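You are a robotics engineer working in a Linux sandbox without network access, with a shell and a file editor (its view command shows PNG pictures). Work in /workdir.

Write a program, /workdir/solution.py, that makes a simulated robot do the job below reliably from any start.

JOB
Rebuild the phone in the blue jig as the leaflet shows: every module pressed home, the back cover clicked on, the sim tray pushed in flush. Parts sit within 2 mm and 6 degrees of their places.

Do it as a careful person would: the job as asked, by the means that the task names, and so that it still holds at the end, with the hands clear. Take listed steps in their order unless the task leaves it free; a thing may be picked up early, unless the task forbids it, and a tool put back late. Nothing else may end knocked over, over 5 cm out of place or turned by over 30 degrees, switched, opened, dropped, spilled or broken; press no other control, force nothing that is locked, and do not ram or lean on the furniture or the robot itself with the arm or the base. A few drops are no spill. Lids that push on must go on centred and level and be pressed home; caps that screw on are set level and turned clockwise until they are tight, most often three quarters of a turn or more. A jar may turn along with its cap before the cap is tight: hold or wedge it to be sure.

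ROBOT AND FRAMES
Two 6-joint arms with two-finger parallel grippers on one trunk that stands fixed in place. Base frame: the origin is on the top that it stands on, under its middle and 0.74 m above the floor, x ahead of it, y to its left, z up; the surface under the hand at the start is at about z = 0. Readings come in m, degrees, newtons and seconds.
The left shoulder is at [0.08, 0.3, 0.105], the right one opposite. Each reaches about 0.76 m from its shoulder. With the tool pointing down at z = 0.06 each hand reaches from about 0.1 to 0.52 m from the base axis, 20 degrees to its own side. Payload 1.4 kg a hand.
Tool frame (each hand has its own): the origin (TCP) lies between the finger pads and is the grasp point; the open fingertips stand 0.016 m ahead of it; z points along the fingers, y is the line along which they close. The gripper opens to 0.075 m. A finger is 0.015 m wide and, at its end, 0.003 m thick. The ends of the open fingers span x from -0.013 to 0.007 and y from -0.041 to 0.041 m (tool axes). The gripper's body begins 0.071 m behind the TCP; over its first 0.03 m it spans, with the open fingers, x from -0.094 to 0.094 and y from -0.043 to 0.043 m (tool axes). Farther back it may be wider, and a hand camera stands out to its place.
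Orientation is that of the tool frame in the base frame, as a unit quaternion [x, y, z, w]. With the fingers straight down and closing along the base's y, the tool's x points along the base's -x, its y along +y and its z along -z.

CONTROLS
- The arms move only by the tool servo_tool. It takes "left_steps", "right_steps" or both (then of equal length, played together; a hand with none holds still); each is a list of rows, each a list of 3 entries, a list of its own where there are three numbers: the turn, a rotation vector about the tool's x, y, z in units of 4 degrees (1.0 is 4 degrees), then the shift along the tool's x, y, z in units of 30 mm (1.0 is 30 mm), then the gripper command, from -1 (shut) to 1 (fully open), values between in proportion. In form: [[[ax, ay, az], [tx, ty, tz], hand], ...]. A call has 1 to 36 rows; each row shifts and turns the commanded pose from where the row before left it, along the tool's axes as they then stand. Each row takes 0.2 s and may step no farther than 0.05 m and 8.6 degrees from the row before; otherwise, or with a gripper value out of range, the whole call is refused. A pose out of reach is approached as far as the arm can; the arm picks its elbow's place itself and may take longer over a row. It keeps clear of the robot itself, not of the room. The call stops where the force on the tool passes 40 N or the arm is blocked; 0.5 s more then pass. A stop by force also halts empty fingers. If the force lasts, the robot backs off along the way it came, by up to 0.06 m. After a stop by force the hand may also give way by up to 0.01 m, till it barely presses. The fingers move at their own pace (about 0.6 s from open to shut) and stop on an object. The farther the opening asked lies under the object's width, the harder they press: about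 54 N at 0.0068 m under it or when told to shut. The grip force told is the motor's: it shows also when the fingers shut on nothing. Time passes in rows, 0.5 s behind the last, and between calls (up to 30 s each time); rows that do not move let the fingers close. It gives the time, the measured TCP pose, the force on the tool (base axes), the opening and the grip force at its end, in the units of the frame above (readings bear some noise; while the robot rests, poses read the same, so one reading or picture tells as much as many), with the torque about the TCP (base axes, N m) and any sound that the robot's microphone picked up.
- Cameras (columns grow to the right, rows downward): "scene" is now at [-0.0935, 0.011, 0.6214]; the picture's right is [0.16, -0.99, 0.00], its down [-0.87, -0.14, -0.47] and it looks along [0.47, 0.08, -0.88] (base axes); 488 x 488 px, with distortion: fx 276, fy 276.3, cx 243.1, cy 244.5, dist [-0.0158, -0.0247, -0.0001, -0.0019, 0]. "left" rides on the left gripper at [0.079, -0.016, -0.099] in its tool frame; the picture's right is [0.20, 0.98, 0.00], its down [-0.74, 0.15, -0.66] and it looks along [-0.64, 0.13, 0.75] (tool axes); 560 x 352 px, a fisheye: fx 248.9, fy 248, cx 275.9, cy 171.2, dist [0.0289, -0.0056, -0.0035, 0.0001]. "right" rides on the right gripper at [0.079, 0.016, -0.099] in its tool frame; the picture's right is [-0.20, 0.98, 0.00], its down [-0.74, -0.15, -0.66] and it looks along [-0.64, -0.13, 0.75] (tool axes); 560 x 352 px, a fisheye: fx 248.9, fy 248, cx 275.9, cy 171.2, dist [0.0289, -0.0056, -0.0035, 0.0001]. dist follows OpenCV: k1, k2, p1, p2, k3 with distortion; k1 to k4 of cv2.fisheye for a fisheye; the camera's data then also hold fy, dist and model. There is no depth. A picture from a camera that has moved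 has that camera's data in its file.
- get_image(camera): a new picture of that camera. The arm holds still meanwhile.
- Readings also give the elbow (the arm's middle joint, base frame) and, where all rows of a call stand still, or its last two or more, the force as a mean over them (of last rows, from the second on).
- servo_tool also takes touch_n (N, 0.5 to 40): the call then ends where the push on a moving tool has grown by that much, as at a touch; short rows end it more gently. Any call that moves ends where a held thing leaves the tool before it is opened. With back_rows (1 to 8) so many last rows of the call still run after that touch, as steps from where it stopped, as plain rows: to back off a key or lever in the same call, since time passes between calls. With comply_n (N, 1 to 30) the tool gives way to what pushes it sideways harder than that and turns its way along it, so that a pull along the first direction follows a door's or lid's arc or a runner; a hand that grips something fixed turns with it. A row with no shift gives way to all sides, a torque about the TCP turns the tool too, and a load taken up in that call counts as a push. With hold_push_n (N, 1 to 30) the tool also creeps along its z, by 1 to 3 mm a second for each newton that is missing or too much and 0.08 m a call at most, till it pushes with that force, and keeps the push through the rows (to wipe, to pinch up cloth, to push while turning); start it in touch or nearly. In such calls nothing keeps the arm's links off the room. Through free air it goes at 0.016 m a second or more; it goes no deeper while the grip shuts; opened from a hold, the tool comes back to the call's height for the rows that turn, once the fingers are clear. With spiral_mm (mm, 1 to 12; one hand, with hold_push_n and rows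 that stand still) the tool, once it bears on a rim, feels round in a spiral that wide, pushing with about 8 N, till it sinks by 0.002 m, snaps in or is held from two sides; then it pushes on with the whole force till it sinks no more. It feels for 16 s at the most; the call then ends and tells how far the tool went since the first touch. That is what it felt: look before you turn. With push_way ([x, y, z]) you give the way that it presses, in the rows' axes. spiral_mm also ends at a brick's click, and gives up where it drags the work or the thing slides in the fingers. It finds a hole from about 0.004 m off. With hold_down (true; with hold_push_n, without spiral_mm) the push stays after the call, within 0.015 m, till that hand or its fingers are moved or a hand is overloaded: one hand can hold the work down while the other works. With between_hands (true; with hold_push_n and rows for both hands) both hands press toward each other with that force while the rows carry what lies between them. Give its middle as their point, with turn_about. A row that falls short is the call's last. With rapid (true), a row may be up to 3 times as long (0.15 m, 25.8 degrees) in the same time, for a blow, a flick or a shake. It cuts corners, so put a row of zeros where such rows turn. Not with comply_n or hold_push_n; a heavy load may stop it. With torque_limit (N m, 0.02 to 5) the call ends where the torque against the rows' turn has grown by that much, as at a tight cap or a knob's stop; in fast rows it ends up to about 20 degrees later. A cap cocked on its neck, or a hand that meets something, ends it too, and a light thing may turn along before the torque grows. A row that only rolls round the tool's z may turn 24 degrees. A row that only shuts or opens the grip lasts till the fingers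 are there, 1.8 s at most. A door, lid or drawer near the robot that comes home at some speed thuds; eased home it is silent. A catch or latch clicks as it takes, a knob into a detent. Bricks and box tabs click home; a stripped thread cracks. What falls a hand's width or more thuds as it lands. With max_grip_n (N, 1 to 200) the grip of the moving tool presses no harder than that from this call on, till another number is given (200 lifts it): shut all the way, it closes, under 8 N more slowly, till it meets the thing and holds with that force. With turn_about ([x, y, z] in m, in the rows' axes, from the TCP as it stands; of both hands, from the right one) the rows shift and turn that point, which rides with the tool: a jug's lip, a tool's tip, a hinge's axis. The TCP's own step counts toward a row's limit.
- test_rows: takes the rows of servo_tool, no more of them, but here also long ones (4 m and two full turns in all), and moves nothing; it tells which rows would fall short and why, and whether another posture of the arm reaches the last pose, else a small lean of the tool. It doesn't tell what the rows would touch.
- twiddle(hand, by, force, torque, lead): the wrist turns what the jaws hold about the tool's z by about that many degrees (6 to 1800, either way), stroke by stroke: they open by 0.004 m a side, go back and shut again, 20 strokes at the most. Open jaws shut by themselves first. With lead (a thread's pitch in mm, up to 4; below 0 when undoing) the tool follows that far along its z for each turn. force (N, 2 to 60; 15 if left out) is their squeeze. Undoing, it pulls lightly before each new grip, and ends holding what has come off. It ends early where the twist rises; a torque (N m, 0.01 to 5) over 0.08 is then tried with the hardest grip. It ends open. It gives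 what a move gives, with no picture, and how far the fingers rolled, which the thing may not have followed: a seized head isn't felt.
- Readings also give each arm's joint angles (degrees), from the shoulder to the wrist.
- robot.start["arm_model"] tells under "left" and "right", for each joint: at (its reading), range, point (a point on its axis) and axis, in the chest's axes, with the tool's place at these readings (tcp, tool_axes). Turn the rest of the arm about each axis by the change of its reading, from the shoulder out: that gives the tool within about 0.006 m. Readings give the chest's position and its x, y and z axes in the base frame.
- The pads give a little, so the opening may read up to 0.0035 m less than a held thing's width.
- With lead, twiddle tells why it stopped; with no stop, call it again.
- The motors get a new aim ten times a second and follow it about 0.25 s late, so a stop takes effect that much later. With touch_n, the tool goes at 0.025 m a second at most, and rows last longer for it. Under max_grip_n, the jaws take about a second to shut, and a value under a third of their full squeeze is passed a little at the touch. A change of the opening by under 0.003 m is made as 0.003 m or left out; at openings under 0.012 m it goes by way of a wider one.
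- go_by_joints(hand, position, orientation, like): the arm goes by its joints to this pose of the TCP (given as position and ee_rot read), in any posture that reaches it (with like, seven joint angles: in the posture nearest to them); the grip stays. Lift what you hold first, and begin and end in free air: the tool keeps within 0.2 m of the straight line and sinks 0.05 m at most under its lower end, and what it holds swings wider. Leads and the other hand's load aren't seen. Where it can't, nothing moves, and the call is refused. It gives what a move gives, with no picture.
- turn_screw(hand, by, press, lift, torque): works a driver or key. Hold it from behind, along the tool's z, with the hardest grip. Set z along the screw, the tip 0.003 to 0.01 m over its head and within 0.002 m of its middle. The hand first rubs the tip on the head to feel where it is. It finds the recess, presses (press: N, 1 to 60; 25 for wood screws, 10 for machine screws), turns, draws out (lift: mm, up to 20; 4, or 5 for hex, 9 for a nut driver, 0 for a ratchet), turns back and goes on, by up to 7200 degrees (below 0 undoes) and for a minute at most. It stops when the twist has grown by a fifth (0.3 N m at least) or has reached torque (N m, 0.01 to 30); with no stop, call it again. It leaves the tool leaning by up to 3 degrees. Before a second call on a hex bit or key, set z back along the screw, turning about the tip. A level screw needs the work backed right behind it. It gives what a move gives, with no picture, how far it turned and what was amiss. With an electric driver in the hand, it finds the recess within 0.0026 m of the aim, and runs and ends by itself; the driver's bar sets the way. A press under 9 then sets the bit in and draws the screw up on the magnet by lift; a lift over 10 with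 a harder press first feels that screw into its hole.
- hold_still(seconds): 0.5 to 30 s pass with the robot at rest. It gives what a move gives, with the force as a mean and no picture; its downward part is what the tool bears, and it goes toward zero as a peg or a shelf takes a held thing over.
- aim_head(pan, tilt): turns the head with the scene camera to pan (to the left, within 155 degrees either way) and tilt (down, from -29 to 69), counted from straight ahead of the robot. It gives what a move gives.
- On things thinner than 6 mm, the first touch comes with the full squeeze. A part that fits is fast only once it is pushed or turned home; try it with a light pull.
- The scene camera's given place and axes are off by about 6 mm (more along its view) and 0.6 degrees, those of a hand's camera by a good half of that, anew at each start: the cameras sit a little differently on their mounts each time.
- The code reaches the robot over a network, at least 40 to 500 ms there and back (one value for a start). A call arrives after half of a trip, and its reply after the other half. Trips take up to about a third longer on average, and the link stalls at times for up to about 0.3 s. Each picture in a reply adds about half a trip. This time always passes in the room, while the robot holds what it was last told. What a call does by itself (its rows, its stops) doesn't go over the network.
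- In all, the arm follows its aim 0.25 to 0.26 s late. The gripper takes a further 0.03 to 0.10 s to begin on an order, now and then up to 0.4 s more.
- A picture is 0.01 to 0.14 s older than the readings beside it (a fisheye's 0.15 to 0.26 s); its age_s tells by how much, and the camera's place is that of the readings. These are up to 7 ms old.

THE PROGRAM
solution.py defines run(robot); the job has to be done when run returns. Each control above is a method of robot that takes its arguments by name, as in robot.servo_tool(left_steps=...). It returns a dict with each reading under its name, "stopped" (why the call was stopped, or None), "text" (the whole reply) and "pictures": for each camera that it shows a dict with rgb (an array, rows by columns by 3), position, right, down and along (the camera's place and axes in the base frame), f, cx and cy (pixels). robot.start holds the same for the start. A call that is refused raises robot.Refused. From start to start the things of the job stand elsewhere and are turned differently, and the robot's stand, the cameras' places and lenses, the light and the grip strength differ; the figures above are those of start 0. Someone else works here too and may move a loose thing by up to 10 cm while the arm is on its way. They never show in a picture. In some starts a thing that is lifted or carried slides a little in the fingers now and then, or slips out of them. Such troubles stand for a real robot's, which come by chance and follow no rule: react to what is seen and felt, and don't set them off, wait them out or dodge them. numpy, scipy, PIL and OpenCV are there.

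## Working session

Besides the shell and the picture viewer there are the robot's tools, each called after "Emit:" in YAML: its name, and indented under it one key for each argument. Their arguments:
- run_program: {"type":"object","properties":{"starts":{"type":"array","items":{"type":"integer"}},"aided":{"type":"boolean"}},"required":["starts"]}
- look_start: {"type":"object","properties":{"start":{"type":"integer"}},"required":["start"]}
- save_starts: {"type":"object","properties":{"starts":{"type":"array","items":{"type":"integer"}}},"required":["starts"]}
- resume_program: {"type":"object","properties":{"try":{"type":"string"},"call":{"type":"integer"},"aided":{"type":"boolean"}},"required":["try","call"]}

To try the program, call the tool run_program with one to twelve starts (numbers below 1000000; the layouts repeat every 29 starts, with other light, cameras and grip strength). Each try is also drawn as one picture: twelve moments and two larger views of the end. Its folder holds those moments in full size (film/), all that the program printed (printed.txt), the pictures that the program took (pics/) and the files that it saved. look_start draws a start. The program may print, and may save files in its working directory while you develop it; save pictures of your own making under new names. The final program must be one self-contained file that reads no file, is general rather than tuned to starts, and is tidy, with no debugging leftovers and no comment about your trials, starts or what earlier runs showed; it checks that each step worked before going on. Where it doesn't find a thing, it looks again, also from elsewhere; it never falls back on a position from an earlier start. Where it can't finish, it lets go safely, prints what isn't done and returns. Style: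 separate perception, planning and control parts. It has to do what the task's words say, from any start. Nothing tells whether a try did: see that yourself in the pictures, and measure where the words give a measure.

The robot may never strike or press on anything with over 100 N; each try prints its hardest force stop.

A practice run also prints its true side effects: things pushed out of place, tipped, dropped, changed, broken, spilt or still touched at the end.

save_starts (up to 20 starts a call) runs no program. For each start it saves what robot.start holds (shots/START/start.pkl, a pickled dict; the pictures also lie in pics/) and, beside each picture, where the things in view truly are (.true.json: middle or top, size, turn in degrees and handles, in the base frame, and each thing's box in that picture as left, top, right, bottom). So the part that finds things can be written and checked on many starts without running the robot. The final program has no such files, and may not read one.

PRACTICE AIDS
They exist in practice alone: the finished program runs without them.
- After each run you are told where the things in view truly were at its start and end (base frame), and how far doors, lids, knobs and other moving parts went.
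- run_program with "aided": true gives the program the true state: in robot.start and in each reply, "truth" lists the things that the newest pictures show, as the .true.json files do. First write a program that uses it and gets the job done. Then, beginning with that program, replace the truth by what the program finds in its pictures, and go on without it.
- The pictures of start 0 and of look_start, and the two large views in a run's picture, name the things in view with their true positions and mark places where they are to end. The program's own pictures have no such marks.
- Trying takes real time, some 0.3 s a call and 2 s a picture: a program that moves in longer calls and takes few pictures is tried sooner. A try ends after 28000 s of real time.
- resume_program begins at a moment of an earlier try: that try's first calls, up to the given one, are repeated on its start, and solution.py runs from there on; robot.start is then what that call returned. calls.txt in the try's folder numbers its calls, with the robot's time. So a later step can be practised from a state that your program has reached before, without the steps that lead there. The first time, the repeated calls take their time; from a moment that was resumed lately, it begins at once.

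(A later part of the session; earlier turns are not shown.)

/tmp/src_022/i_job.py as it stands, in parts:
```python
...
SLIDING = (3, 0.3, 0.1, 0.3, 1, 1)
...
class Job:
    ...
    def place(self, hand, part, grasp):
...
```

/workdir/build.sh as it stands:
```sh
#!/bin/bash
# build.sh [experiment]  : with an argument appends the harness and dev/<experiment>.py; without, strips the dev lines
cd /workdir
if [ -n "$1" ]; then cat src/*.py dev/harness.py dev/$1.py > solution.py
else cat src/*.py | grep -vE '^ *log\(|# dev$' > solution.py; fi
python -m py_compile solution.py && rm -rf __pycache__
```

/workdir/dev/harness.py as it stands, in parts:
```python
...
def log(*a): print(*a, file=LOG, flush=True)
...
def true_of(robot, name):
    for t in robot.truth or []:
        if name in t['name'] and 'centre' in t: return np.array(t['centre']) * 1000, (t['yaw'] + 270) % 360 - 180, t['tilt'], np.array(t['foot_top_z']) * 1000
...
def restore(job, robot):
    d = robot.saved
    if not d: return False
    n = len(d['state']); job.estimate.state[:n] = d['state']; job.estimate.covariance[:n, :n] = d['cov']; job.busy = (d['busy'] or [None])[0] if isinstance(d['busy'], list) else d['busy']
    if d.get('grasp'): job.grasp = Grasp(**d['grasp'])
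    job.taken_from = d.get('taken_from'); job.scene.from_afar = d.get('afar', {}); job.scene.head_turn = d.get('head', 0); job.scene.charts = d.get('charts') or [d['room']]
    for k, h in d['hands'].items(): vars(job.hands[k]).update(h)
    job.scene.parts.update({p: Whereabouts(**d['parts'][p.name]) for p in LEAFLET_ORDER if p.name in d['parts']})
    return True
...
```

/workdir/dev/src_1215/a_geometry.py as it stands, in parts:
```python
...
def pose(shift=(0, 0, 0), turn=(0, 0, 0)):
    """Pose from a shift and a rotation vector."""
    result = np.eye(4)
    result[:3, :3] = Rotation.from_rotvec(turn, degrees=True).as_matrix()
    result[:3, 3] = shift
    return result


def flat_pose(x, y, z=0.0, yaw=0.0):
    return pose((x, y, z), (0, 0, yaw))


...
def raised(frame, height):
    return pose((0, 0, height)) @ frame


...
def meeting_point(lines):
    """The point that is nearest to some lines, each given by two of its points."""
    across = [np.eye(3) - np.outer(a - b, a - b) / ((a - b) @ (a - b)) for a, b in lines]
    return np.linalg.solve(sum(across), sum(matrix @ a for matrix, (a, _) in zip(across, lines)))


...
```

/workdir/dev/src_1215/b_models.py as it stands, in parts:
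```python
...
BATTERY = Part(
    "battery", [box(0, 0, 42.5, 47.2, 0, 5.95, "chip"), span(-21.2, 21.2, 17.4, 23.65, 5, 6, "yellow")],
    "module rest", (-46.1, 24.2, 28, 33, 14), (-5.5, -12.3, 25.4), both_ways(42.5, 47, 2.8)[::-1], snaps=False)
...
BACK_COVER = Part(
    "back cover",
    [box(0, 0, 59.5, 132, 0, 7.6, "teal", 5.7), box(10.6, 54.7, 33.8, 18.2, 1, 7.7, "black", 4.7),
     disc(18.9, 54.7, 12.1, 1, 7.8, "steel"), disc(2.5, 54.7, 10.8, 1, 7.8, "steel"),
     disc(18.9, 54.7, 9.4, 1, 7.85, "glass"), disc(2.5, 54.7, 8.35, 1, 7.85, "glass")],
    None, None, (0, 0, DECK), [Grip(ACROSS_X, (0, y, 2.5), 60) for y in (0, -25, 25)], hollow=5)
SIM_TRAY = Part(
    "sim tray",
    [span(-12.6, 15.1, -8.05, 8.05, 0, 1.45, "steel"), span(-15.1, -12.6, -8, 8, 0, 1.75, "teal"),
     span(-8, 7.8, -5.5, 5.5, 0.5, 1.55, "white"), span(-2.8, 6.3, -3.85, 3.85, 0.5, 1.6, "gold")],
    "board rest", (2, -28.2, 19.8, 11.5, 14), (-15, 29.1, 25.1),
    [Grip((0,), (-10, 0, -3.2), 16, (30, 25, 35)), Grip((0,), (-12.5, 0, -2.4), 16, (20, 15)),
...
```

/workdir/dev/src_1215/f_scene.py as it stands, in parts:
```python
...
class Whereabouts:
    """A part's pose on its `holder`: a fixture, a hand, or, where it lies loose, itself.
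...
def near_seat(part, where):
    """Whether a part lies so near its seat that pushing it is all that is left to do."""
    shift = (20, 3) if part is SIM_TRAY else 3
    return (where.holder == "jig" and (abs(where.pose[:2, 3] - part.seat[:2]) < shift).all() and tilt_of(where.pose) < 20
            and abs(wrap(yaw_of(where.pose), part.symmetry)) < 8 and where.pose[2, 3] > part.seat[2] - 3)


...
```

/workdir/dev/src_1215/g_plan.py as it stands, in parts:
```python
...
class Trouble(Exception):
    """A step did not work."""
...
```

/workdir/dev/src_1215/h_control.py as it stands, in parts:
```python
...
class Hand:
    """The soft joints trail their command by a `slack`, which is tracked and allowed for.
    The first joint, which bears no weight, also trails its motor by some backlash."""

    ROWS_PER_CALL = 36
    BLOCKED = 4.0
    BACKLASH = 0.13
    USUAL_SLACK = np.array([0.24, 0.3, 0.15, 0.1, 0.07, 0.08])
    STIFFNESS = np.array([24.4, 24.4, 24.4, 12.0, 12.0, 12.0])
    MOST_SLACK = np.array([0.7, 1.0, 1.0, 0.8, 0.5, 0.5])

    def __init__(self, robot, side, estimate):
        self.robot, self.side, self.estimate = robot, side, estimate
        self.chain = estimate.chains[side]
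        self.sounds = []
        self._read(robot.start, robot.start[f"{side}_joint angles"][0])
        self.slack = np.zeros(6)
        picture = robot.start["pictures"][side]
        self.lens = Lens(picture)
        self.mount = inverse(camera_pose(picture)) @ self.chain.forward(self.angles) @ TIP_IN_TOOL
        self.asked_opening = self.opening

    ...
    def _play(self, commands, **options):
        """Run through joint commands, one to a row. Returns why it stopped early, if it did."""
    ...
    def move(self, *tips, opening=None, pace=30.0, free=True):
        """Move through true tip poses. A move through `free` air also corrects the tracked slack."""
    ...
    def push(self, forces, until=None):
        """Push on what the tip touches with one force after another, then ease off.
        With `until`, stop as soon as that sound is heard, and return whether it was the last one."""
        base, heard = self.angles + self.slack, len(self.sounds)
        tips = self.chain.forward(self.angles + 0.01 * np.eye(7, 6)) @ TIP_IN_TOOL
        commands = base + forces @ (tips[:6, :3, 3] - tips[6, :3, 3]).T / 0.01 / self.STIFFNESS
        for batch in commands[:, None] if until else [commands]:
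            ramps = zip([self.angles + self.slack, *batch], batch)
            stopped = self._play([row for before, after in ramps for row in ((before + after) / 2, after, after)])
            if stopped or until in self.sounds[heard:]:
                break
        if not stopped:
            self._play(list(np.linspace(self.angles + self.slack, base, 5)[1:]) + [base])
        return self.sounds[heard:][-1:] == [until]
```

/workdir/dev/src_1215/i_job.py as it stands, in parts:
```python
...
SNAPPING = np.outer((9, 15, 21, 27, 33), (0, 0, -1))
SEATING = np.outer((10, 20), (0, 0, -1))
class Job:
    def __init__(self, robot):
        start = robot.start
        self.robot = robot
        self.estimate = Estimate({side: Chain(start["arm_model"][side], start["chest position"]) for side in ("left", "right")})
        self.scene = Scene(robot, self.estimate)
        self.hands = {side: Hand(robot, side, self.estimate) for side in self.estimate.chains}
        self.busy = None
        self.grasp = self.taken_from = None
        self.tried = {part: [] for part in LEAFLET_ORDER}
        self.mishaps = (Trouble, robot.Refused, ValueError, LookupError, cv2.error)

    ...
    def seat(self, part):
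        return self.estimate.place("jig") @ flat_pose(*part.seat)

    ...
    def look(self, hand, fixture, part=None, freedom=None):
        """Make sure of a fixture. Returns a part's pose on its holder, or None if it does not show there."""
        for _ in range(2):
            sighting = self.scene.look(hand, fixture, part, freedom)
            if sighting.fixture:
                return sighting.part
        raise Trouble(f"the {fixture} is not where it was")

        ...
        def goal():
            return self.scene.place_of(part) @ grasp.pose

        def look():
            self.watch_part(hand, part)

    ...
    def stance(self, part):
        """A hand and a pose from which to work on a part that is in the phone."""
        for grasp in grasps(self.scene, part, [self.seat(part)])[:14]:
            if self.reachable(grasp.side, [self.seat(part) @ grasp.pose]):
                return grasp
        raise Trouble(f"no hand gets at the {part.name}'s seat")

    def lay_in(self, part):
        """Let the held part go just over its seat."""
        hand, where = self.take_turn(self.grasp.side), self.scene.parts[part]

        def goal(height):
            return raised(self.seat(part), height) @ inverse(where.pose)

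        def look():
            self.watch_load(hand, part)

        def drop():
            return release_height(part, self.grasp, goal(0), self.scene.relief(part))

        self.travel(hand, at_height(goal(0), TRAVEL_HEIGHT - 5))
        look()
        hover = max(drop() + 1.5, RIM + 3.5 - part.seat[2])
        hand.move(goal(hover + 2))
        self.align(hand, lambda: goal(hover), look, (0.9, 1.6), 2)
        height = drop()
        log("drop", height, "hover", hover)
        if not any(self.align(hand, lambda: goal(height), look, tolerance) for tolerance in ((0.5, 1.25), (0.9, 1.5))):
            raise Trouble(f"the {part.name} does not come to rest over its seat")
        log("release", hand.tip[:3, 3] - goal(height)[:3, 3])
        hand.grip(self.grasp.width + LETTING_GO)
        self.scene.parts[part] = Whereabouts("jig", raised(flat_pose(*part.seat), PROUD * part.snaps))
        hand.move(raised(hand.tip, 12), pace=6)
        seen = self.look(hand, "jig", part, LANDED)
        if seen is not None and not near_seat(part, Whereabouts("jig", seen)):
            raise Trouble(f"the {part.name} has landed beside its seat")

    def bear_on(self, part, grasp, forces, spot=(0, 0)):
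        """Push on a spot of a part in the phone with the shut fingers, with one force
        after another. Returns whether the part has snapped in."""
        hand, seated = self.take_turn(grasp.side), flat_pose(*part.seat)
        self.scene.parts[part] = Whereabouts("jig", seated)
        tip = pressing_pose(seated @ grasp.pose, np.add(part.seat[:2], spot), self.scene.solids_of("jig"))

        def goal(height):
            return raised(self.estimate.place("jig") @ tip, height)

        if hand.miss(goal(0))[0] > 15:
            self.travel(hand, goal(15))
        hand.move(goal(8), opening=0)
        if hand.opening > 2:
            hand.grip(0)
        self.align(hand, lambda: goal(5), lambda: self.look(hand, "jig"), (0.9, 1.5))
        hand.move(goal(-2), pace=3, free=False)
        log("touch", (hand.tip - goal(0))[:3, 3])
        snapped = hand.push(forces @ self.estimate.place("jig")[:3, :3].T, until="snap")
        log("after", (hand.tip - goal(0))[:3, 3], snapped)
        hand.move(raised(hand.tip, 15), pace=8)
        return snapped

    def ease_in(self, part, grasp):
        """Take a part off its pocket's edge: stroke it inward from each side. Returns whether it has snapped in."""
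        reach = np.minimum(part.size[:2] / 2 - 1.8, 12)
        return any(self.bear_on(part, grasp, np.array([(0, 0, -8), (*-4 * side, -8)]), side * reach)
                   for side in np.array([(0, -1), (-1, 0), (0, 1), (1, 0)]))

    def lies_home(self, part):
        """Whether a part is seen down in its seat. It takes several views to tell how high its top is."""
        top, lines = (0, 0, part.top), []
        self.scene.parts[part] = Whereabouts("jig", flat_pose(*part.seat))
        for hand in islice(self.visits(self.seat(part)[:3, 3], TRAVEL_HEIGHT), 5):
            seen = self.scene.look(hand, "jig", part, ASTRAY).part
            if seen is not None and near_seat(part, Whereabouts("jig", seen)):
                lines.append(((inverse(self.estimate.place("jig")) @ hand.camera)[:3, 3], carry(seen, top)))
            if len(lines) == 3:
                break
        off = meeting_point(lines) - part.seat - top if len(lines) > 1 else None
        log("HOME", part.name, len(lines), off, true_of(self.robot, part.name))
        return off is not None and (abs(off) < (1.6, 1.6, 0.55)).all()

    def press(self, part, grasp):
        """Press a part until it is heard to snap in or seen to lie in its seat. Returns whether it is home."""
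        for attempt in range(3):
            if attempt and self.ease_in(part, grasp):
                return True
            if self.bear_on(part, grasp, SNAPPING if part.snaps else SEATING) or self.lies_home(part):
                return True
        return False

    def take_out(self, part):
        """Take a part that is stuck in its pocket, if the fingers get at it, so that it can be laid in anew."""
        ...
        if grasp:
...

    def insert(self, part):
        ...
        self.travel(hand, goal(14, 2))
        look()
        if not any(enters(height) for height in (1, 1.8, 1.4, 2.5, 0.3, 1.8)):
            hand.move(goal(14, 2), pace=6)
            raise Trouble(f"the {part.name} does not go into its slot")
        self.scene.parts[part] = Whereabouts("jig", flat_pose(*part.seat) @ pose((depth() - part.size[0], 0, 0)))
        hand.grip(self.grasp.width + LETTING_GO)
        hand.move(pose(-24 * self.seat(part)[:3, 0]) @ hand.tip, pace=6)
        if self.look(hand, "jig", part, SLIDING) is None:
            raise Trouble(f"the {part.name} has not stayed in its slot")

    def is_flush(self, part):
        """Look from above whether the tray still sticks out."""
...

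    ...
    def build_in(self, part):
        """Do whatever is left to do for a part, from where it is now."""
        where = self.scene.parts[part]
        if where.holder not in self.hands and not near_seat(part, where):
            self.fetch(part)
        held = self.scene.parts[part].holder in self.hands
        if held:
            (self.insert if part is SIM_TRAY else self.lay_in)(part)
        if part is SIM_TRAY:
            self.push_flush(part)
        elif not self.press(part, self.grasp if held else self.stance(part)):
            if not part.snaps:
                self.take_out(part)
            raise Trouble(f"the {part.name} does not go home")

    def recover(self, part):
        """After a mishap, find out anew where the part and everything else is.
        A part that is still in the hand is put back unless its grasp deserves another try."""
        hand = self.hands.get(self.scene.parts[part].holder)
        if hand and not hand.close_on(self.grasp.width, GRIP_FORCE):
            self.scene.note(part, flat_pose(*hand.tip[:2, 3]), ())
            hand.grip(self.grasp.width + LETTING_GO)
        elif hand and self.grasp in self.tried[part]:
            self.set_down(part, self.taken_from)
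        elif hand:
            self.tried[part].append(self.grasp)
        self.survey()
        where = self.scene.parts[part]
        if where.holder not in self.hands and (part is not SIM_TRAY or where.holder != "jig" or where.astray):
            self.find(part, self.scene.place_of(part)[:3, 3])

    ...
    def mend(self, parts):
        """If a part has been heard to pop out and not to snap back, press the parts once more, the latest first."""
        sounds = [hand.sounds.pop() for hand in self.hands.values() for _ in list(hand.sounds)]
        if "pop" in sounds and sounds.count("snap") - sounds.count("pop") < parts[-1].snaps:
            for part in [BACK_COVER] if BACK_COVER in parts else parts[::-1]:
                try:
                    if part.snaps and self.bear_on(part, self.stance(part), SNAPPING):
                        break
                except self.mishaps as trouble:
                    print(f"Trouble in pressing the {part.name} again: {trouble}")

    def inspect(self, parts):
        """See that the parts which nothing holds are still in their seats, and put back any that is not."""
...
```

```bash
cd /workdir && cat dev/exp20.py | head -60; cat src/c_vision.py | sed -n 150,369p
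```

```text
def main(robot):
    """full job, with a home check after each part; no-snap parts are let go off-centre, several times"""
    job = Job(robot); instrument(job, robot, False); job.begin()
    rng = np.random.default_rng(int(robot.start['pictures']['scene']['rgb'].sum()))
    seat0, lay0 = job.seat, job.lay_in
    def lay(part):
        size = 0 if part.snaps else rng.uniform(1.1, 1.6)
        a = rng.uniform(0, 2 * np.pi); off = flat_pose(size * np.cos(a), size * np.sin(a))
        job.seat = lambda p: seat0(p) @ off
        log('OFFSET', part.name, off[:2, 3])
        try: lay0(part)
        finally: job.seat = seat0; log('LANDED', part.name, true_of(robot, part.name))
    job.lay_in = lay
    try:
        for i, part in enumerate(LEAFLET_ORDER[:-1]):
            job.fit_in(part)
            if part.snaps: job.lies_home(part)
            for _ in range({MOTOR: 4, BATTERY: 2}.get(part, 0)):
                try: job.take_out(part); job.fit_in(part)
                except Trouble as t: log('TROUBLE', t); job.fit_in(part, lost=True)
            log('RESULT', part.name, true_of(robot, part.name))
    except (Trouble, robot.Refused) as t:
        log('STOPPED', t); print('STOPPED', t)
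    job.retire()
        """Sparse matrix: how much of each pixel shows each patch."""
        height, width = self.shape
        n = self.fine
        patches = self.patch.reshape(height, n, width, n).transpose(0, 2, 1, 3).ravel()
        matrix = sparse.csr_matrix((np.full(patches.size, 1 / n ** 2), patches,
                                    np.arange(0, patches.size + 1, n * n)), (height * width, len(self.owner)))
        matrix.sum_duplicates()
        return matrix

    def foremost(self, reach):
        """Nearness and body of the nearest surface within reach of each pixel."""
        nearness = self.nearness[::self.fine, ::self.fine]
        owner = self.owner[self.patch[::self.fine, ::self.fine]]
        code = np.floor(nearness * 1e7) * 32 + owner + 1
        code = cv2.dilate(code, np.ones((2 * reach + 1,) * 2, np.uint8))
        return code // 32 / 1e7, (code % 32).astype(int) - 1


def soften(image, sigma):
    return cv2.GaussianBlur(image, (0, 0), sigma, borderType=cv2.BORDER_REPLICATE)


def grow(mask, reach):
    return cv2.dilate(mask.astype(np.uint8), np.ones((2 * reach + 1,) * 2, np.uint8)) > 0


def image_flow(lens, body, points):
    """Pixels that points of a body move per mm of its shift and degree of its turn."""
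    pivot = body.pose @ pose(body.pivot)
    axes, lever = pivot[:3, :3].T, points - pivot[:3, 3]
    motions = [np.broadcast_to(axis, points.shape) for axis in axes]
    motions += [np.radians(np.cross(axis, lever)) for axis in axes]
    here = lens.project(points)
    return np.stack([(lens.project(points + 0.01 * motion) - here) / 0.01 for motion in motions], -1)


def visible_area(lens, drawing, bodies, window, reach):
    hidden = drawing.share([i for i, body in enumerate(bodies) if body.mask]) > 0
    return lens.usable[window] & ~grow(hidden, reach)


def texture(image, scale, reach=3.0):
    """Local contrasts of brightness and hue, at a reduced size."""
    logarithm = np.log(image + 20)
    grey = logarithm.mean(-1, keepdims=True)
    mixed = (0.6 * grey + 1.6 * (logarithm - grey)).astype(np.float32)
    if scale > 1:
        height, width = mixed.shape[0] // scale, mixed.shape[1] // scale
        mixed = cv2.resize(mixed[:height * scale, :width * scale], (width, height), interpolation=cv2.INTER_AREA)
    return soften(mixed, 0.6) - soften(mixed, reach)


def align_body(lens, image, bodies, body, reach, scale):
    """Rough alignment from up to `reach` pixels off: small tiles of the drawing are
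    matched all around their places, and the pose that suits most of them is taken."""
    half, radius = 5, int(np.ceil(reach / scale))
    window = window_of(lens, [body], (half + 2) * scale)
    window = tuple(slice(part.start // scale * scale, part.stop // scale * scale) for part in window)
    if min(part.stop - part.start for part in window) < (2 * half + 2) * scale:
        return 0.0
    drawing = Drawing(lens, [other for other in bodies if not other.mask], window)
    index = [other is body for other in bodies if not other.mask].index(True)
    drawn = texture(drawing.paint(), scale)
    border = radius + half
    seen = cv2.copyMakeBorder(texture(image, scale), *[border] * 4, cv2.BORDER_CONSTANT)
    nearness, owner = (layer[scale // 2::scale, scale // 2::scale] for layer in drawing.foremost(2 * scale))
    clear = visible_area(lens, Drawing(lens, bodies, window), bodies, window, 3 * scale)
    strength = np.linalg.norm(np.stack(np.gradient(drawn, axis=(0, 1)), -1), axis=(2, 3))
    strength *= (owner == index) & clear[scale // 2::scale, scale // 2::scale]
    spots = np.argwhere(strength[half:-half, half:-half] > 0.04) + half
    if len(spots) < 12:
        return 0.0
    spots = spots[np.random.default_rng(0).permutation(len(spots))[:160]]
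    origin = np.array([window[0].start, window[1].start]) // scale
    scores = []
    for row, column in spots:
        tile = drawn[row - half:row + half + 1, column - half:column + half + 1]
        top, left = origin + (row, column)
        area = seen[top:top + 2 * border + 1, left:left + 2 * border + 1]
        power = cv2.boxFilter((area ** 2).sum(-1), -1, tile.shape[:2], normalize=False)[half:-half, half:-half]
        own = (tile ** 2).sum()
        scores.append(cv2.matchTemplate(area, tile, cv2.TM_CCORR) / np.sqrt(own * (power + 0.15 * own)))
    scores = np.array(scores).reshape(len(spots), -1)
    liking = np.exp(9 * (scores - 0.5)) + 0.3
    shifts = np.stack(np.mgrid[-radius:radius + 1, -radius:radius + 1][::-1], -1).reshape(-1, 2).astype(float)
    pixels = (spots + origin)[:, ::-1] * scale + (scale - 1) / 2
    flow = image_flow(lens, body, lens.rays(pixels) / nearness[tuple(spots.T)][:, None]) / scale
    stiffness = np.diag(1 / np.square(body.freedom))
    gain = np.linalg.solve(np.einsum("pia,pib->ab", flow, flow) / len(spots) + 0.02 * stiffness, flow.mean(0).T)
    votes = soften(np.log(liking).mean(0).reshape(2 * radius + 1, -1), 1.2).ravel()
    step = gain @ shifts[np.argmax(votes - 0.01 * np.einsum("si,ai,ab,bj,sj->s", shifts, gain, stiffness, gain, shifts))]
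    for width in (4, 3, 3, 2, 2, 2, 1.4, 1.4, 1.4, 1, 1, 1, 1):
        apart = shifts - (flow @ step)[:, None]
        belief = liking * np.exp(-(apart ** 2).sum(-1) / (2 * width ** 2))
        belief /= belief.sum(1, keepdims=True) + 1e-9
        mean = np.einsum("ps,psi->pi", belief, apart)
        scatter = (apart * belief[..., None]).transpose(0, 2, 1) @ apart - mean[:, :, None] * mean[:, None]
        values, vectors = np.linalg.eigh(np.eye(2) - scatter / width ** 2)
        firmness = vectors * values.clip(0.25, 1)[:, None] @ vectors.transpose(0, 2, 1)
        trust = 0.2 / width ** 2
        information = trust * np.einsum("pia,pij,pjb->ab", flow, firmness, flow) + stiffness
        step = step + np.linalg.solve(information, trust * np.einsum("pia,pi->a", flow, mean) - stiffness @ step)
    body.pose = body.pose @ pose(body.pivot) @ pose(step[:3], step[3:]) @ inverse(pose(body.pivot))
    return float((belief * scores).sum(1).mean())


class Comparison:
    """A drawing set against the picture. The patches' colours, a slowly changing
    light and the sharpness are fitted first, so that only the geometry is left to differ."""

    BLUR = 0.7
    LIGHT_REACH = 5.0
    COLOUR_TRUST = 0.6

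    def __init__(self, lens, image, bodies, window):
        self.drawing = drawing = Drawing(lens, bodies, window)
        self.seen = image[window]
        prior = soften(drawing.paint(), self.BLUR)
        seams = (cv2.morphologyEx(drawing.patch.astype(np.float32), cv2.MORPH_GRADIENT, np.ones((3, 3), np.uint8)) > 0)
        self.valid = visible_area(lens, drawing, bodies, window, 3) & grow(drawing.coarse(seams) > 0, 2)
        model = self._fit_colours(prior)
        self.slope = np.stack(np.gradient(model, axis=(1, 0)), -1)
        crispness = model - soften(model, 0.9)
        amount = ((self.seen - model) * crispness)[self.valid].sum() / ((crispness[self.valid] ** 2).sum() + 1)
        self.model = model + np.clip(amount, -1.0, 1.0) * crispness
        self.error = self.seen - self.model
        contrast = cv2.dilate(np.linalg.norm(self.slope, axis=(2, 3)), np.ones((3, 3), np.uint8))
        self.weight = self.valid / (50 + (0.2 * contrast) ** 2 + soften((self.error ** 2).sum(-1), 0.8))

    def _fit_colours(self, prior):
        drawing, used = self.drawing, self.valid.ravel()
        gain = (self.seen[self.valid].sum(0) + 1) / (prior[self.valid].sum(0) + 1)
        expected = drawing.colours * gain
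        taps = cv2.getGaussianKernel(5, self.BLUR).ravel()
        height, width = drawing.shape
        down, across = (sparse.diags(taps, np.arange(-2, 3), (size, size)) for size in drawing.shape)
        cover = (sparse.kron(down, sparse.eye(width), "csr")[used] @
                 (sparse.kron(sparse.eye(height), across, "csr") @ drawing.cover()))
        cover = sparse.diags(1 / np.asarray(cover.sum(1)).ravel()) @ cover
        normal = (cover.T @ cover).toarray() + self.COLOUR_TRUST * np.eye(len(expected))
        weight = self.valid[..., None].astype(np.float32)
        brightness = soften(self.seen * weight, self.LIGHT_REACH) + 0.5
        self.light = np.ones_like(prior)
        for _ in range(3):
            target = (self.seen / self.light)[self.valid]
            self.colours = np.linalg.solve(normal, cover.T @ target + self.COLOUR_TRUST * expected).clip(1)
            model = soften(drawing.paint(self.colours), self.BLUR)
            self.light = brightness / (soften(model * weight, self.LIGHT_REACH) + 0.5)
        return model * self.light


def fit_bodies(lens, image, bodies, rounds=4, focus=None):
    """Fine alignment: move the free bodies until their drawing agrees with the picture."""
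    free = [(i, body, body.pose.copy()) for i, body in enumerate(bodies) if body.freedom is not None]
    for _ in range(rounds):
        window = window_of(lens, focus or [body for _, body, _ in free], 5)
        if min(part.stop - part.start for part in window) < 8:
            return
        state = Comparison(lens, image, bodies, window)
        nearness, owner = state.drawing.foremost(3)
        seen_slope = np.stack(np.gradient(state.seen, axis=(1, 0)), -1)
        largest = 0.0
        for index, body, start in free:
            mine = (owner == index) & state.valid
            flow = image_flow(lens, body, lens.pixel_rays[window][mine] / nearness[mine, None])
            change = -(state.slope[mine] @ flow)
            weighted = change * state.weight[mine, None, None] / 4
            information = np.einsum("pca,pcb->ab", weighted, change)
            pull = np.einsum("pca,pc->a", weighted, state.error[mine])
            stiffness = 1 / np.square(body.freedom)
            pivot = body.pose @ pose(body.pivot)
            offset = twist_of(inverse(start @ pose(body.pivot)) @ pivot)
            covariance = np.linalg.inv(information + np.diag(stiffness))
            step = covariance @ (1.3 * pull - stiffness * offset)
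            body.pose = pivot @ pose(step[:3], step[3:]) @ inverse(pose(body.pivot))
            body.covariance = covariance
            body.pixels = int(mine.sum())
            body.match = float((seen_slope[mine] * state.slope[mine]).sum() /
                               (np.linalg.norm(seen_slope[mine]) * np.linalg.norm(state.slope[mine]) + 1e-9))
            largest = max(largest, np.sqrt(np.square(flow @ step).sum() / max(body.pixels, 1)))
        if largest < 0.04:
            return


def weigh_evidence(lens, image, bodies, body):
    """How much better the picture agrees with the models' own colours with this body than without."""
    window = window_of(lens, [body], 8)
    if min(part.stop - part.start for part in window) < 8:
        return 0.0
    drawings = [Drawing(lens, group, window) for group in (bodies, [other for other in bodies if other is not body])]
    area = grow(drawings[0].share([[other is body for other in bodies].index(True)]) > 0.5, 2)
    area &= visible_area(lens, drawings[0], bodies, window, 1)
    if area.sum() < 40:
        return 0.0
    seen, *drawn = (texture(picture, 1, 4.0)[area].ravel()
                    for picture in [image[window]] + [soften(drawing.paint(), 0.7) for drawing in drawings])
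    present, absent = (seen @ one / (np.linalg.norm(seen) * np.linalg.norm(one) + 1e-9) for one in drawn)
    return float(present - max(absent, 0))


def weigh_markings(lens, image, bodies):
    """Whether the markings inside the last body's outline show in the picture: above zero
    if they do, below if they do not, and zero if the model has none on this side."""
    window = window_of(lens, bodies[-1:], 3)
    drawing = Drawing(lens, bodies, window)
    inside = np.float32(~grow(drawing.share([len(bodies) - 1]) < 0.9, 2) & visible_area(lens, drawing, bodies, window, 2))[..., None]
    seen, drawn = ((layer - soften(layer * inside, 2.5) / (soften(inside, 2.5)[..., None] + 1e-6)) * inside
                   for layer in (np.log(soften(picture, 0.6) + 20) for picture in (image[window], drawing.paint())))
    strength = (drawn ** 2).sum()
    agreement = (seen * drawn).sum() / (np.sqrt((seen ** 2).sum() * strength) + 1e-9)
    return (agreement - 0.3) * strength / (strength + 0.1)


def measure(lens, image, bodies, subject):
    """Fit one body among others to a picture. Returns whether it is there."""
    if max(subject.freedom[:2]) > 2:
        align_body(lens, image, bodies, subject, 7, 1)
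    fit_bodies(lens, image, bodies, 6)
    subject.evidence = weigh_evidence(lens, image, bodies, subject)
    return subject.match > 0.45 and subject.evidence > 0.1
```

```bash
cd /workdir && cat > dev/t81.py <<'E'
import glob,re,sys,collections
tot=collections.Counter(); 
for f in sorted(glob.glob('runs/03[0-8]_*/log.txt')+glob.glob('runs/02[5-9]_*/log.txt')):
    part=None; snaps=0; pops=0; where=''
    for l in open(f):
        m=re.match(r'== @\d+ fit_in (.*?) +wall',l)
        if m: part=m.group(1).strip(); snaps=pops=0; ev=[]
        m=re.match(r'== @\d+ (\w+)',l)
        if m: where=m.group(1)
        if l.startswith('   #') and 'NOTE' in l and part:
            if 'snap' in l: ev.append('snap@'+where)
            if 'pop' in l: ev.append('pop@'+where)
        if l.startswith('after') and part and part not in('earpiece','vibration motor','battery','sim tray'):
            ok='True' in l; tot[ok]+=1
            if not ok: print(f[5:17],part,l.strip()[:50],ev)
print(tot)
E
python dev/t81.py | tail -40; grep -h -o "NOTE \[.*" runs/03[0-8]_*/log.txt | cut -c1-90 | sed 's/[0-9.]\+/N/g' | sort | uniq -c | sort -rn | head -20
```

```text
036_start97/ main board after [-0.32  0.58 -0.73] False ['snap@press', 'pop@press', 'snap@press']
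036_start97/ main board after [-0.54 -0.32 -0.86] False ['snap@press', 'pop@press', 'snap@press']
037_start87/ loudspeaker after [-1.79 -0.75  0.17] False ['snap@press']
037_start87/ loudspeaker after [-2.15  4.42 -3.71] False ['snap@press']
037_start88/ loudspeaker after [-1.16 -0.68 -0.01] False ['snap@press']
037_start88/ loudspeaker after [-0.01  1.98 -0.04] False ['snap@press']
037_start88/ loudspeaker after [-3.18  0.85  0.19] False ['snap@press']
037_start88/ loudspeaker after [-1.42  2.94 -0.12] False ['snap@press']
037_start88/ loudspeaker after [-2.32 -2.1   0.11] False ['snap@press']
037_start88/ loudspeaker after [-2.48  2.3  -3.82] False ['snap@press']
037_start89/ loudspeaker after [-0.19  0.22 -0.51] False ['snap@press']
037_start89/ loudspeaker after [-2.85  1.14  0.  ] False ['snap@press']
037_start89/ loudspeaker after [-0.72  0.54  0.05] False ['snap@press']
037_start89/ loudspeaker after [-0.41  0.   -0.11] False ['snap@press']
037_start89/ loudspeaker after [-2.14  1.59 -0.12] False ['snap@press']
037_start89/ loudspeaker after [-0.96  1.14 -0.26] False ['snap@press']
037_start89/ loudspeaker after [-2.02 -0.11 -0.66] False ['snap@press']
037_start90/ loudspeaker after [-0.75 -1.09 -0.43] False ['snap@press']
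037_start90/ loudspeaker after [-1.18  0.45 -0.04] False ['snap@press']
037_start90/ loudspeaker after [-0.72  1.88  1.2 ] False ['snap@press']
037_start90/ loudspeaker after [-0.84  2.75  0.67] False ['snap@press']
037_start90/ loudspeaker after [-0.66  0.38 -0.45] False ['snap@press']
037_start90/ loudspeaker after [-1.93  1.71 -0.78] False ['snap@press']
037_start90/ loudspeaker after [-1.36  0.35 -0.69] False ['snap@press']
037_start90/ loudspeaker after [-1.22  0.19 -0.51] False ['snap@press']
037_start92/ loudspeaker after [-0.13 -0.06  0.21] False ['snap@press']
037_start92/ loudspeaker after [-1.46  1.9   1.06] False ['snap@press']
037_start92/ loudspeaker after [-0.42 -1.42  0.59] False ['snap@press']
037_start92/ loudspeaker after [-0.99  0.25 -0.36] False ['snap@press']
037_start92/ loudspeaker after [-1.29 -0.82 -0.2 ] False ['snap@press']
037_start92/ loudspeaker after [-1.24 -0.91  0.15] False ['snap@press']
037_start92/ loudspeaker after [-1.4   0.42  0.32] False ['snap@press']
037_start93/ loudspeaker after [-2.01 -0.2  -0.16] False ['snap@press']
037_start93/ loudspeaker after [-0.56  0.92 -0.07] False ['snap@press']
037_start93/ loudspeaker after [-1.13  1.29  0.76] False ['snap@press']
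037_start93/ loudspeaker after [-1.21  1.76 -0.4 ] False ['snap@press']
037_start93/ loudspeaker after [-0.11  1.05 -0.04] False ['snap@press']
037_start93/ loudspeaker after [-0.82 -0.03 -0.54] False ['snap@press']
037_start93/ loudspeaker after [-1.77  1.3  -0.19] False ['snap@press']
Counter({True: 338, False: 58})
    336 NOTE ['heard: snap']
      6 NOTE ['stopped in row N (right hand): the held thing left the tool; the commanded pose is 
      6 NOTE ['stopped in row N (left hand): the held thing left the tool; the commanded pose is n
      3 NOTE ['left hand out of reach, approached as far as the arm can: row N (row N: joint N at 
      3 NOTE ['heard: pop']
      1 NOTE ['stopped in row N (left hand): the held thing left the tool; the commanded pose is 
      1 NOTE ['right hand out of reach, approached as far as the arm can: row N (row N: joint N at
      1 NOTE ["left hand out of reach, approached as far as the arm can: row N (row N: the arm wou
```

```bash
cd /workdir && python dev/t81.py | grep -v "^037" | cut -c1-150; grep -n "#.*F=" runs/038_start95/log.txt | grep -B3 -A3 "^$(grep -n 'steps farther' runs/038_start95/log.txt | head -1 | cut -d: -f1 | awk '{print $1-2}'):" | cut -c1-160
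```

```text
028_start40/ radio shield after [0.6  2.56 0.92] False []
028_start40/ radio shield after [0.72 5.75 0.92] False []
028_start40/ radio shield after [-2.69  8.31  0.22] False []
028_start40/ radio shield after [ 0.59 -1.67  1.08] False []
028_start40/ radio shield after [ 1.25 -6.4   0.48] False []
028_start40/ radio shield after [ 0.84 -5.41  0.64] False []
028_start40/ large camera after [ 0.39 -0.57  0.84] False ['snap@press']
028_start40/ large camera after [-0.01 -0.73  1.12] False ['snap@press']
028_start40/ large camera after [ 0.19 -0.86  1.03] False ['snap@press']
028_start40/ large camera after [-0.06 -0.02  0.68] False ['snap@press', 'snap@press']
028_start40/ large camera after [-0.05 -0.59  0.51] False ['snap@press', 'snap@press']
028_start40/ large camera after [ 0.39 -0.59  0.71] False ['snap@press', 'snap@press']
031_start77/ back cover after [-0.15 -0.52 -0.77] False ['snap@press', 'pop@press']
031_start77/ back cover after [-1.38  0.51 -0.72] False ['snap@press', 'pop@press']
031_start77/ back cover after [-0.9   0.5  -0.58] False ['snap@press', 'pop@press']
035_start48/ large camera after [ 0.37 -0.82  2.21] False []
035_start48/ large camera after [ 0.66 -1.21  2.02] False []
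035_start48/ large camera after [ 0.67 -1.21  1.93] False []
036_start97/ main board after [-0.66 -0.65 -0.41] False ['snap@press', 'pop@press']
036_start97/ main board after [-0.32  0.58 -0.73] False ['snap@press', 'pop@press', 'snap@press']
036_start97/ main board after [-0.54 -0.32 -0.86] False ['snap@press', 'pop@press', 'snap@press']
Counter({True: 338, False: 58})
1352:   #829 servo right rows 4  t=1197.1 F=[0.8, 1.1, 3.1] op=0.0 gf=13.5 
1354:   #830 servo right rows 3  t=1198.5 F=[1.2, 0.9, 10.4] op=0.0 gf=12.3 
1355:   #831 servo right rows 3  t=1199.9 F=[1.1, 1.9, 20.1] op=0.0 gf=12.9 
1356:   #832 servo right rows 5  t=1202.2 F=[3.0, 5.2, 1.2] op=0.0 gf=0.0 
```

```bash
cd /workdir && python - <<'E'
import re
def sub(path, pairs):
    s=open(path).read()
    for a,b in pairs:
        assert s.count(a)==1,(path,a[:60],s.count(a))
        s=s.replace(a,b)
    open(path,'w').write(s)
sub('src/h_control.py',[
('''    def __init__(self, robot, side, estimate):
        self.robot, self.side, self.estimate = robot, side, estimate
        self.chain = estimate.chains[side]
        self.sounds = []
''','''    def __init__(self, robot, side, estimate, sounds):
        self.robot, self.side, self.estimate, self.sounds = robot, side, estimate, sounds
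        self.chain = estimate.chains[side]
'''),
('''        """Push on what the tip touches with one force after another, then ease off.
        With `until`, stop as soon as that sound is heard, and return whether it was the last one."""''',
'''        """Push on what the tip touches with one force after another, at most `until` a sound is heard, then ease off."""'''),
('''            self._play(list(np.linspace(self.angles + self.slack, base, 5)[1:]) + [base])
        return self.sounds[heard:][-1:] == [until]''',
'''            self._play(list(np.linspace(self.angles + self.slack, base, 5)[1:]) + [base])
        if abs(self.slack).max() > self.LOST_TRACK:  # the robot drops a command that lies far beyond the hand in free air
            self.slack = np.zeros(6)'''),
('''    BACKLASH = 0.13
''','''    BACKLASH = 0.13
    LOST_TRACK = 2.5
'''),
])
sub('src/i_job.py',[
('''        self.hands = {side: Hand(robot, side, self.estimate) for side in self.estimate.chains}
''','''        self.sounds = []
        self.hands = {side: Hand(robot, side, self.estimate, self.sounds) for side in self.estimate.chains}
'''),
('''        if seen is not None and not near_seat(part, Whereabouts("jig", seen)):
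            raise''','''        if seen is not None and not near_seat(part, Whereabouts("jig", seen)):
            self.scene.parts[part].astray = True
            raise'''),
('''        """Push on a spot of a part in the phone with the shut fingers, with one force
        after another. Returns whether the part has snapped in."""''','''        """Push on a spot of a part in the phone with the shut fingers, with one force after another."""'''),
('''        snapped = hand.push(forces @ self.estimate.place("jig")[:3, :3].T, until="snap")
        log("after", (hand.tip - goal(0))[:3, 3], snapped)
        hand.move(raised(hand.tip, 15), pace=8)
        return snapped
''','''        hand.push(forces @ self.estimate.place("jig")[:3, :3].T, until="snap")
        log("after", (hand.tip - goal(0))[:3, 3], self.sounds, abs(hand.slack).max())
        hand.move(raised(hand.tip, 15), pace=8)
'''),
('''        """Take a part off its pocket's edge: stroke it inward from each side. Returns whether it has snapped in."""
        reach = np.minimum(part.size[:2] / 2 - 1.8, 12)
        return any(self.bear_on(part, grasp, np.array([(0, 0, -8), (*-4 * side, -8)]), side * reach)
                   for side in np.array([(0, -1), (-1, 0), (0, 1), (1, 0)]))
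''','''        """Take a part off its pocket's edge: stroke it inward from each side."""
        reach = np.minimum(part.size[:2] / 2 - 1.8, 12)
        for side in np.array([(0, -1), (-1, 0), (0, 1), (1, 0)]):
            self.bear_on(part, grasp, np.array([(0, 0, -8), (*-4 * side, -8)]), side * reach)
'''),
('''        off = meeting_point(lines) - part.seat - top if len(lines) > 1 else None
        log("HOME", part.name, len(lines), off, true_of(self.robot, part.name))
        return off is not None and (abs(off) < (1.6, 1.6, 0.55)).all()

    def press(self, part, grasp):
        """Press a part until it is heard to snap in or seen to lie in its seat. Returns whether it is home."""
        for attempt in range(3):
            if attempt and self.ease_in(part, grasp):
                return True
            if self.bear_on(part, grasp, SNAPPING if part.snaps else SEATING) or self.lies_home(part):
                return True
        return False
''','''        if len(lines) < 2:
            self.scene.parts[part].astray = True
            return False
        off = meeting_point(lines) - part.seat - top
        log("HOME", part.name, len(lines), off, true_of(self.robot, part.name))
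        return abs(off[:2]).max() < 1.6 and off[2] < 0.55

    def press(self, part, grasp, just_laid):
        """Press a part until it is heard to snap in or, if it has no catch, seen to lie in its seat.
        The battery is too broad for its tilt to show, so it is always eased in first."""
        for attempt in range(0 if just_laid and part is not BATTERY else 1, 3):
            if attempt:
                self.ease_in(part, grasp)
            self.bear_on(part, grasp, SNAPPING if part.snaps else SEATING)
            if part.snaps and "snap" in self.sounds or self.lies_home(part) and not part.snaps:
                return
            if self.scene.parts[part].astray:
                raise Trouble(f"the {part.name} is not at its seat")
        self.take_out(part)
        raise Trouble(f"the {part.name} does not go home")
'''),
('''        if self.look(hand, "jig", part, SLIDING) is None:
            raise''','''        if self.look(hand, "jig", part, SLIDING) is None and self.is_flush(part):
            self.scene.parts[part] = Whereabouts("jig", flat_pose(*part.seat) @ pose((-part.size[0], 0, 0)), True)
            raise'''),
('''        elif not self.press(part, self.grasp if held else self.stance(part)):
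            if not part.snaps:
                self.take_out(part)
            raise Trouble(f"the {part.name} does not go home")
''','''        else:
            self.press(part, self.grasp if held else self.stance(part), held)
'''),
('''        if where.holder not in self.hands and (part is not SIM_TRAY or where.holder != "jig" or where.astray):
''','''        if where.holder not in self.hands and (where.holder != "jig" or where.astray):
'''),
('''        sounds = [hand.sounds.pop() for hand in self.hands.values() for _ in list(hand.sounds)]
        if "pop" in sounds and sounds.count("snap") - sounds.count("pop") < parts[-1].snaps:
            for part in [BACK_COVER] if BACK_COVER in parts else parts[::-1]:
                try:
                    if part.snaps and self.bear_on(part, self.stance(part), SNAPPING):
                        break
                except self.mishaps as trouble:
                    print(f"Trouble in pressing the {part.name} again: {trouble}")
''','''        for part in [BACK_COVER] if BACK_COVER in parts else parts[::-1]:
            if part.snaps and self.sounds.count("snap") - self.sounds.count("pop") < parts[-1].snaps:
                try:
                    self.bear_on(part, self.stance(part), SNAPPING)
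                except self.mishaps as trouble:
                    print(f"Trouble in pressing the {part.name} again: {trouble}")
        self.sounds.clear()
'''),
])
sub('dev/harness.py',[('''    for k, h in d['hands'].items(): vars(job.hands[k]).update(h)
''','''    for k, h in d['hands'].items(): vars(job.hands[k]).update(h); job.hands[k].sounds = job.sounds
''')])
E
grep -n "sounds" src/*.py | cut -c1-150; grep -h "^after\|^pushed" runs/038_*/log.txt | wc -l
```

```text
src/h_control.py:19:    def __init__(self, robot, side, estimate, sounds):
src/h_control.py:20:        self.robot, self.side, self.estimate, self.sounds = robot, side, estimate, sounds
src/h_control.py:36:        self.sounds += [sound for sound in ("snap", "pop") if sound in (reply.get("heard") or "")]
src/h_control.py:149:        base, heard = self.angles + self.slack, len(self.sounds)
src/h_control.py:155:            if stopped or until in self.sounds[heard:]:
src/i_job.py:21:        self.sounds = []
src/i_job.py:22:        self.hands = {side: Hand(robot, side, self.estimate, self.sounds) for side in self.estimate.chains}
src/i_job.py:304:        log("after", (hand.tip - goal(0))[:3, 3], self.sounds, abs(hand.slack).max())
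src/i_job.py:337:            if part.snaps and "snap" in self.sounds or self.lies_home(part) and not part.snaps:
src/i_job.py:458:            if part.snaps and self.sounds.count("snap") - self.sounds.count("pop") < parts[-1].snaps:
src/i_job.py:463:        self.sounds.clear()
146
```

```bash
cd /workdir && ./build.sh exp12 && python -c "import ast;ast.parse(open('solution.py').read())" && ls dev/resume.txt 2>/dev/null
```

```text
(no output)
```

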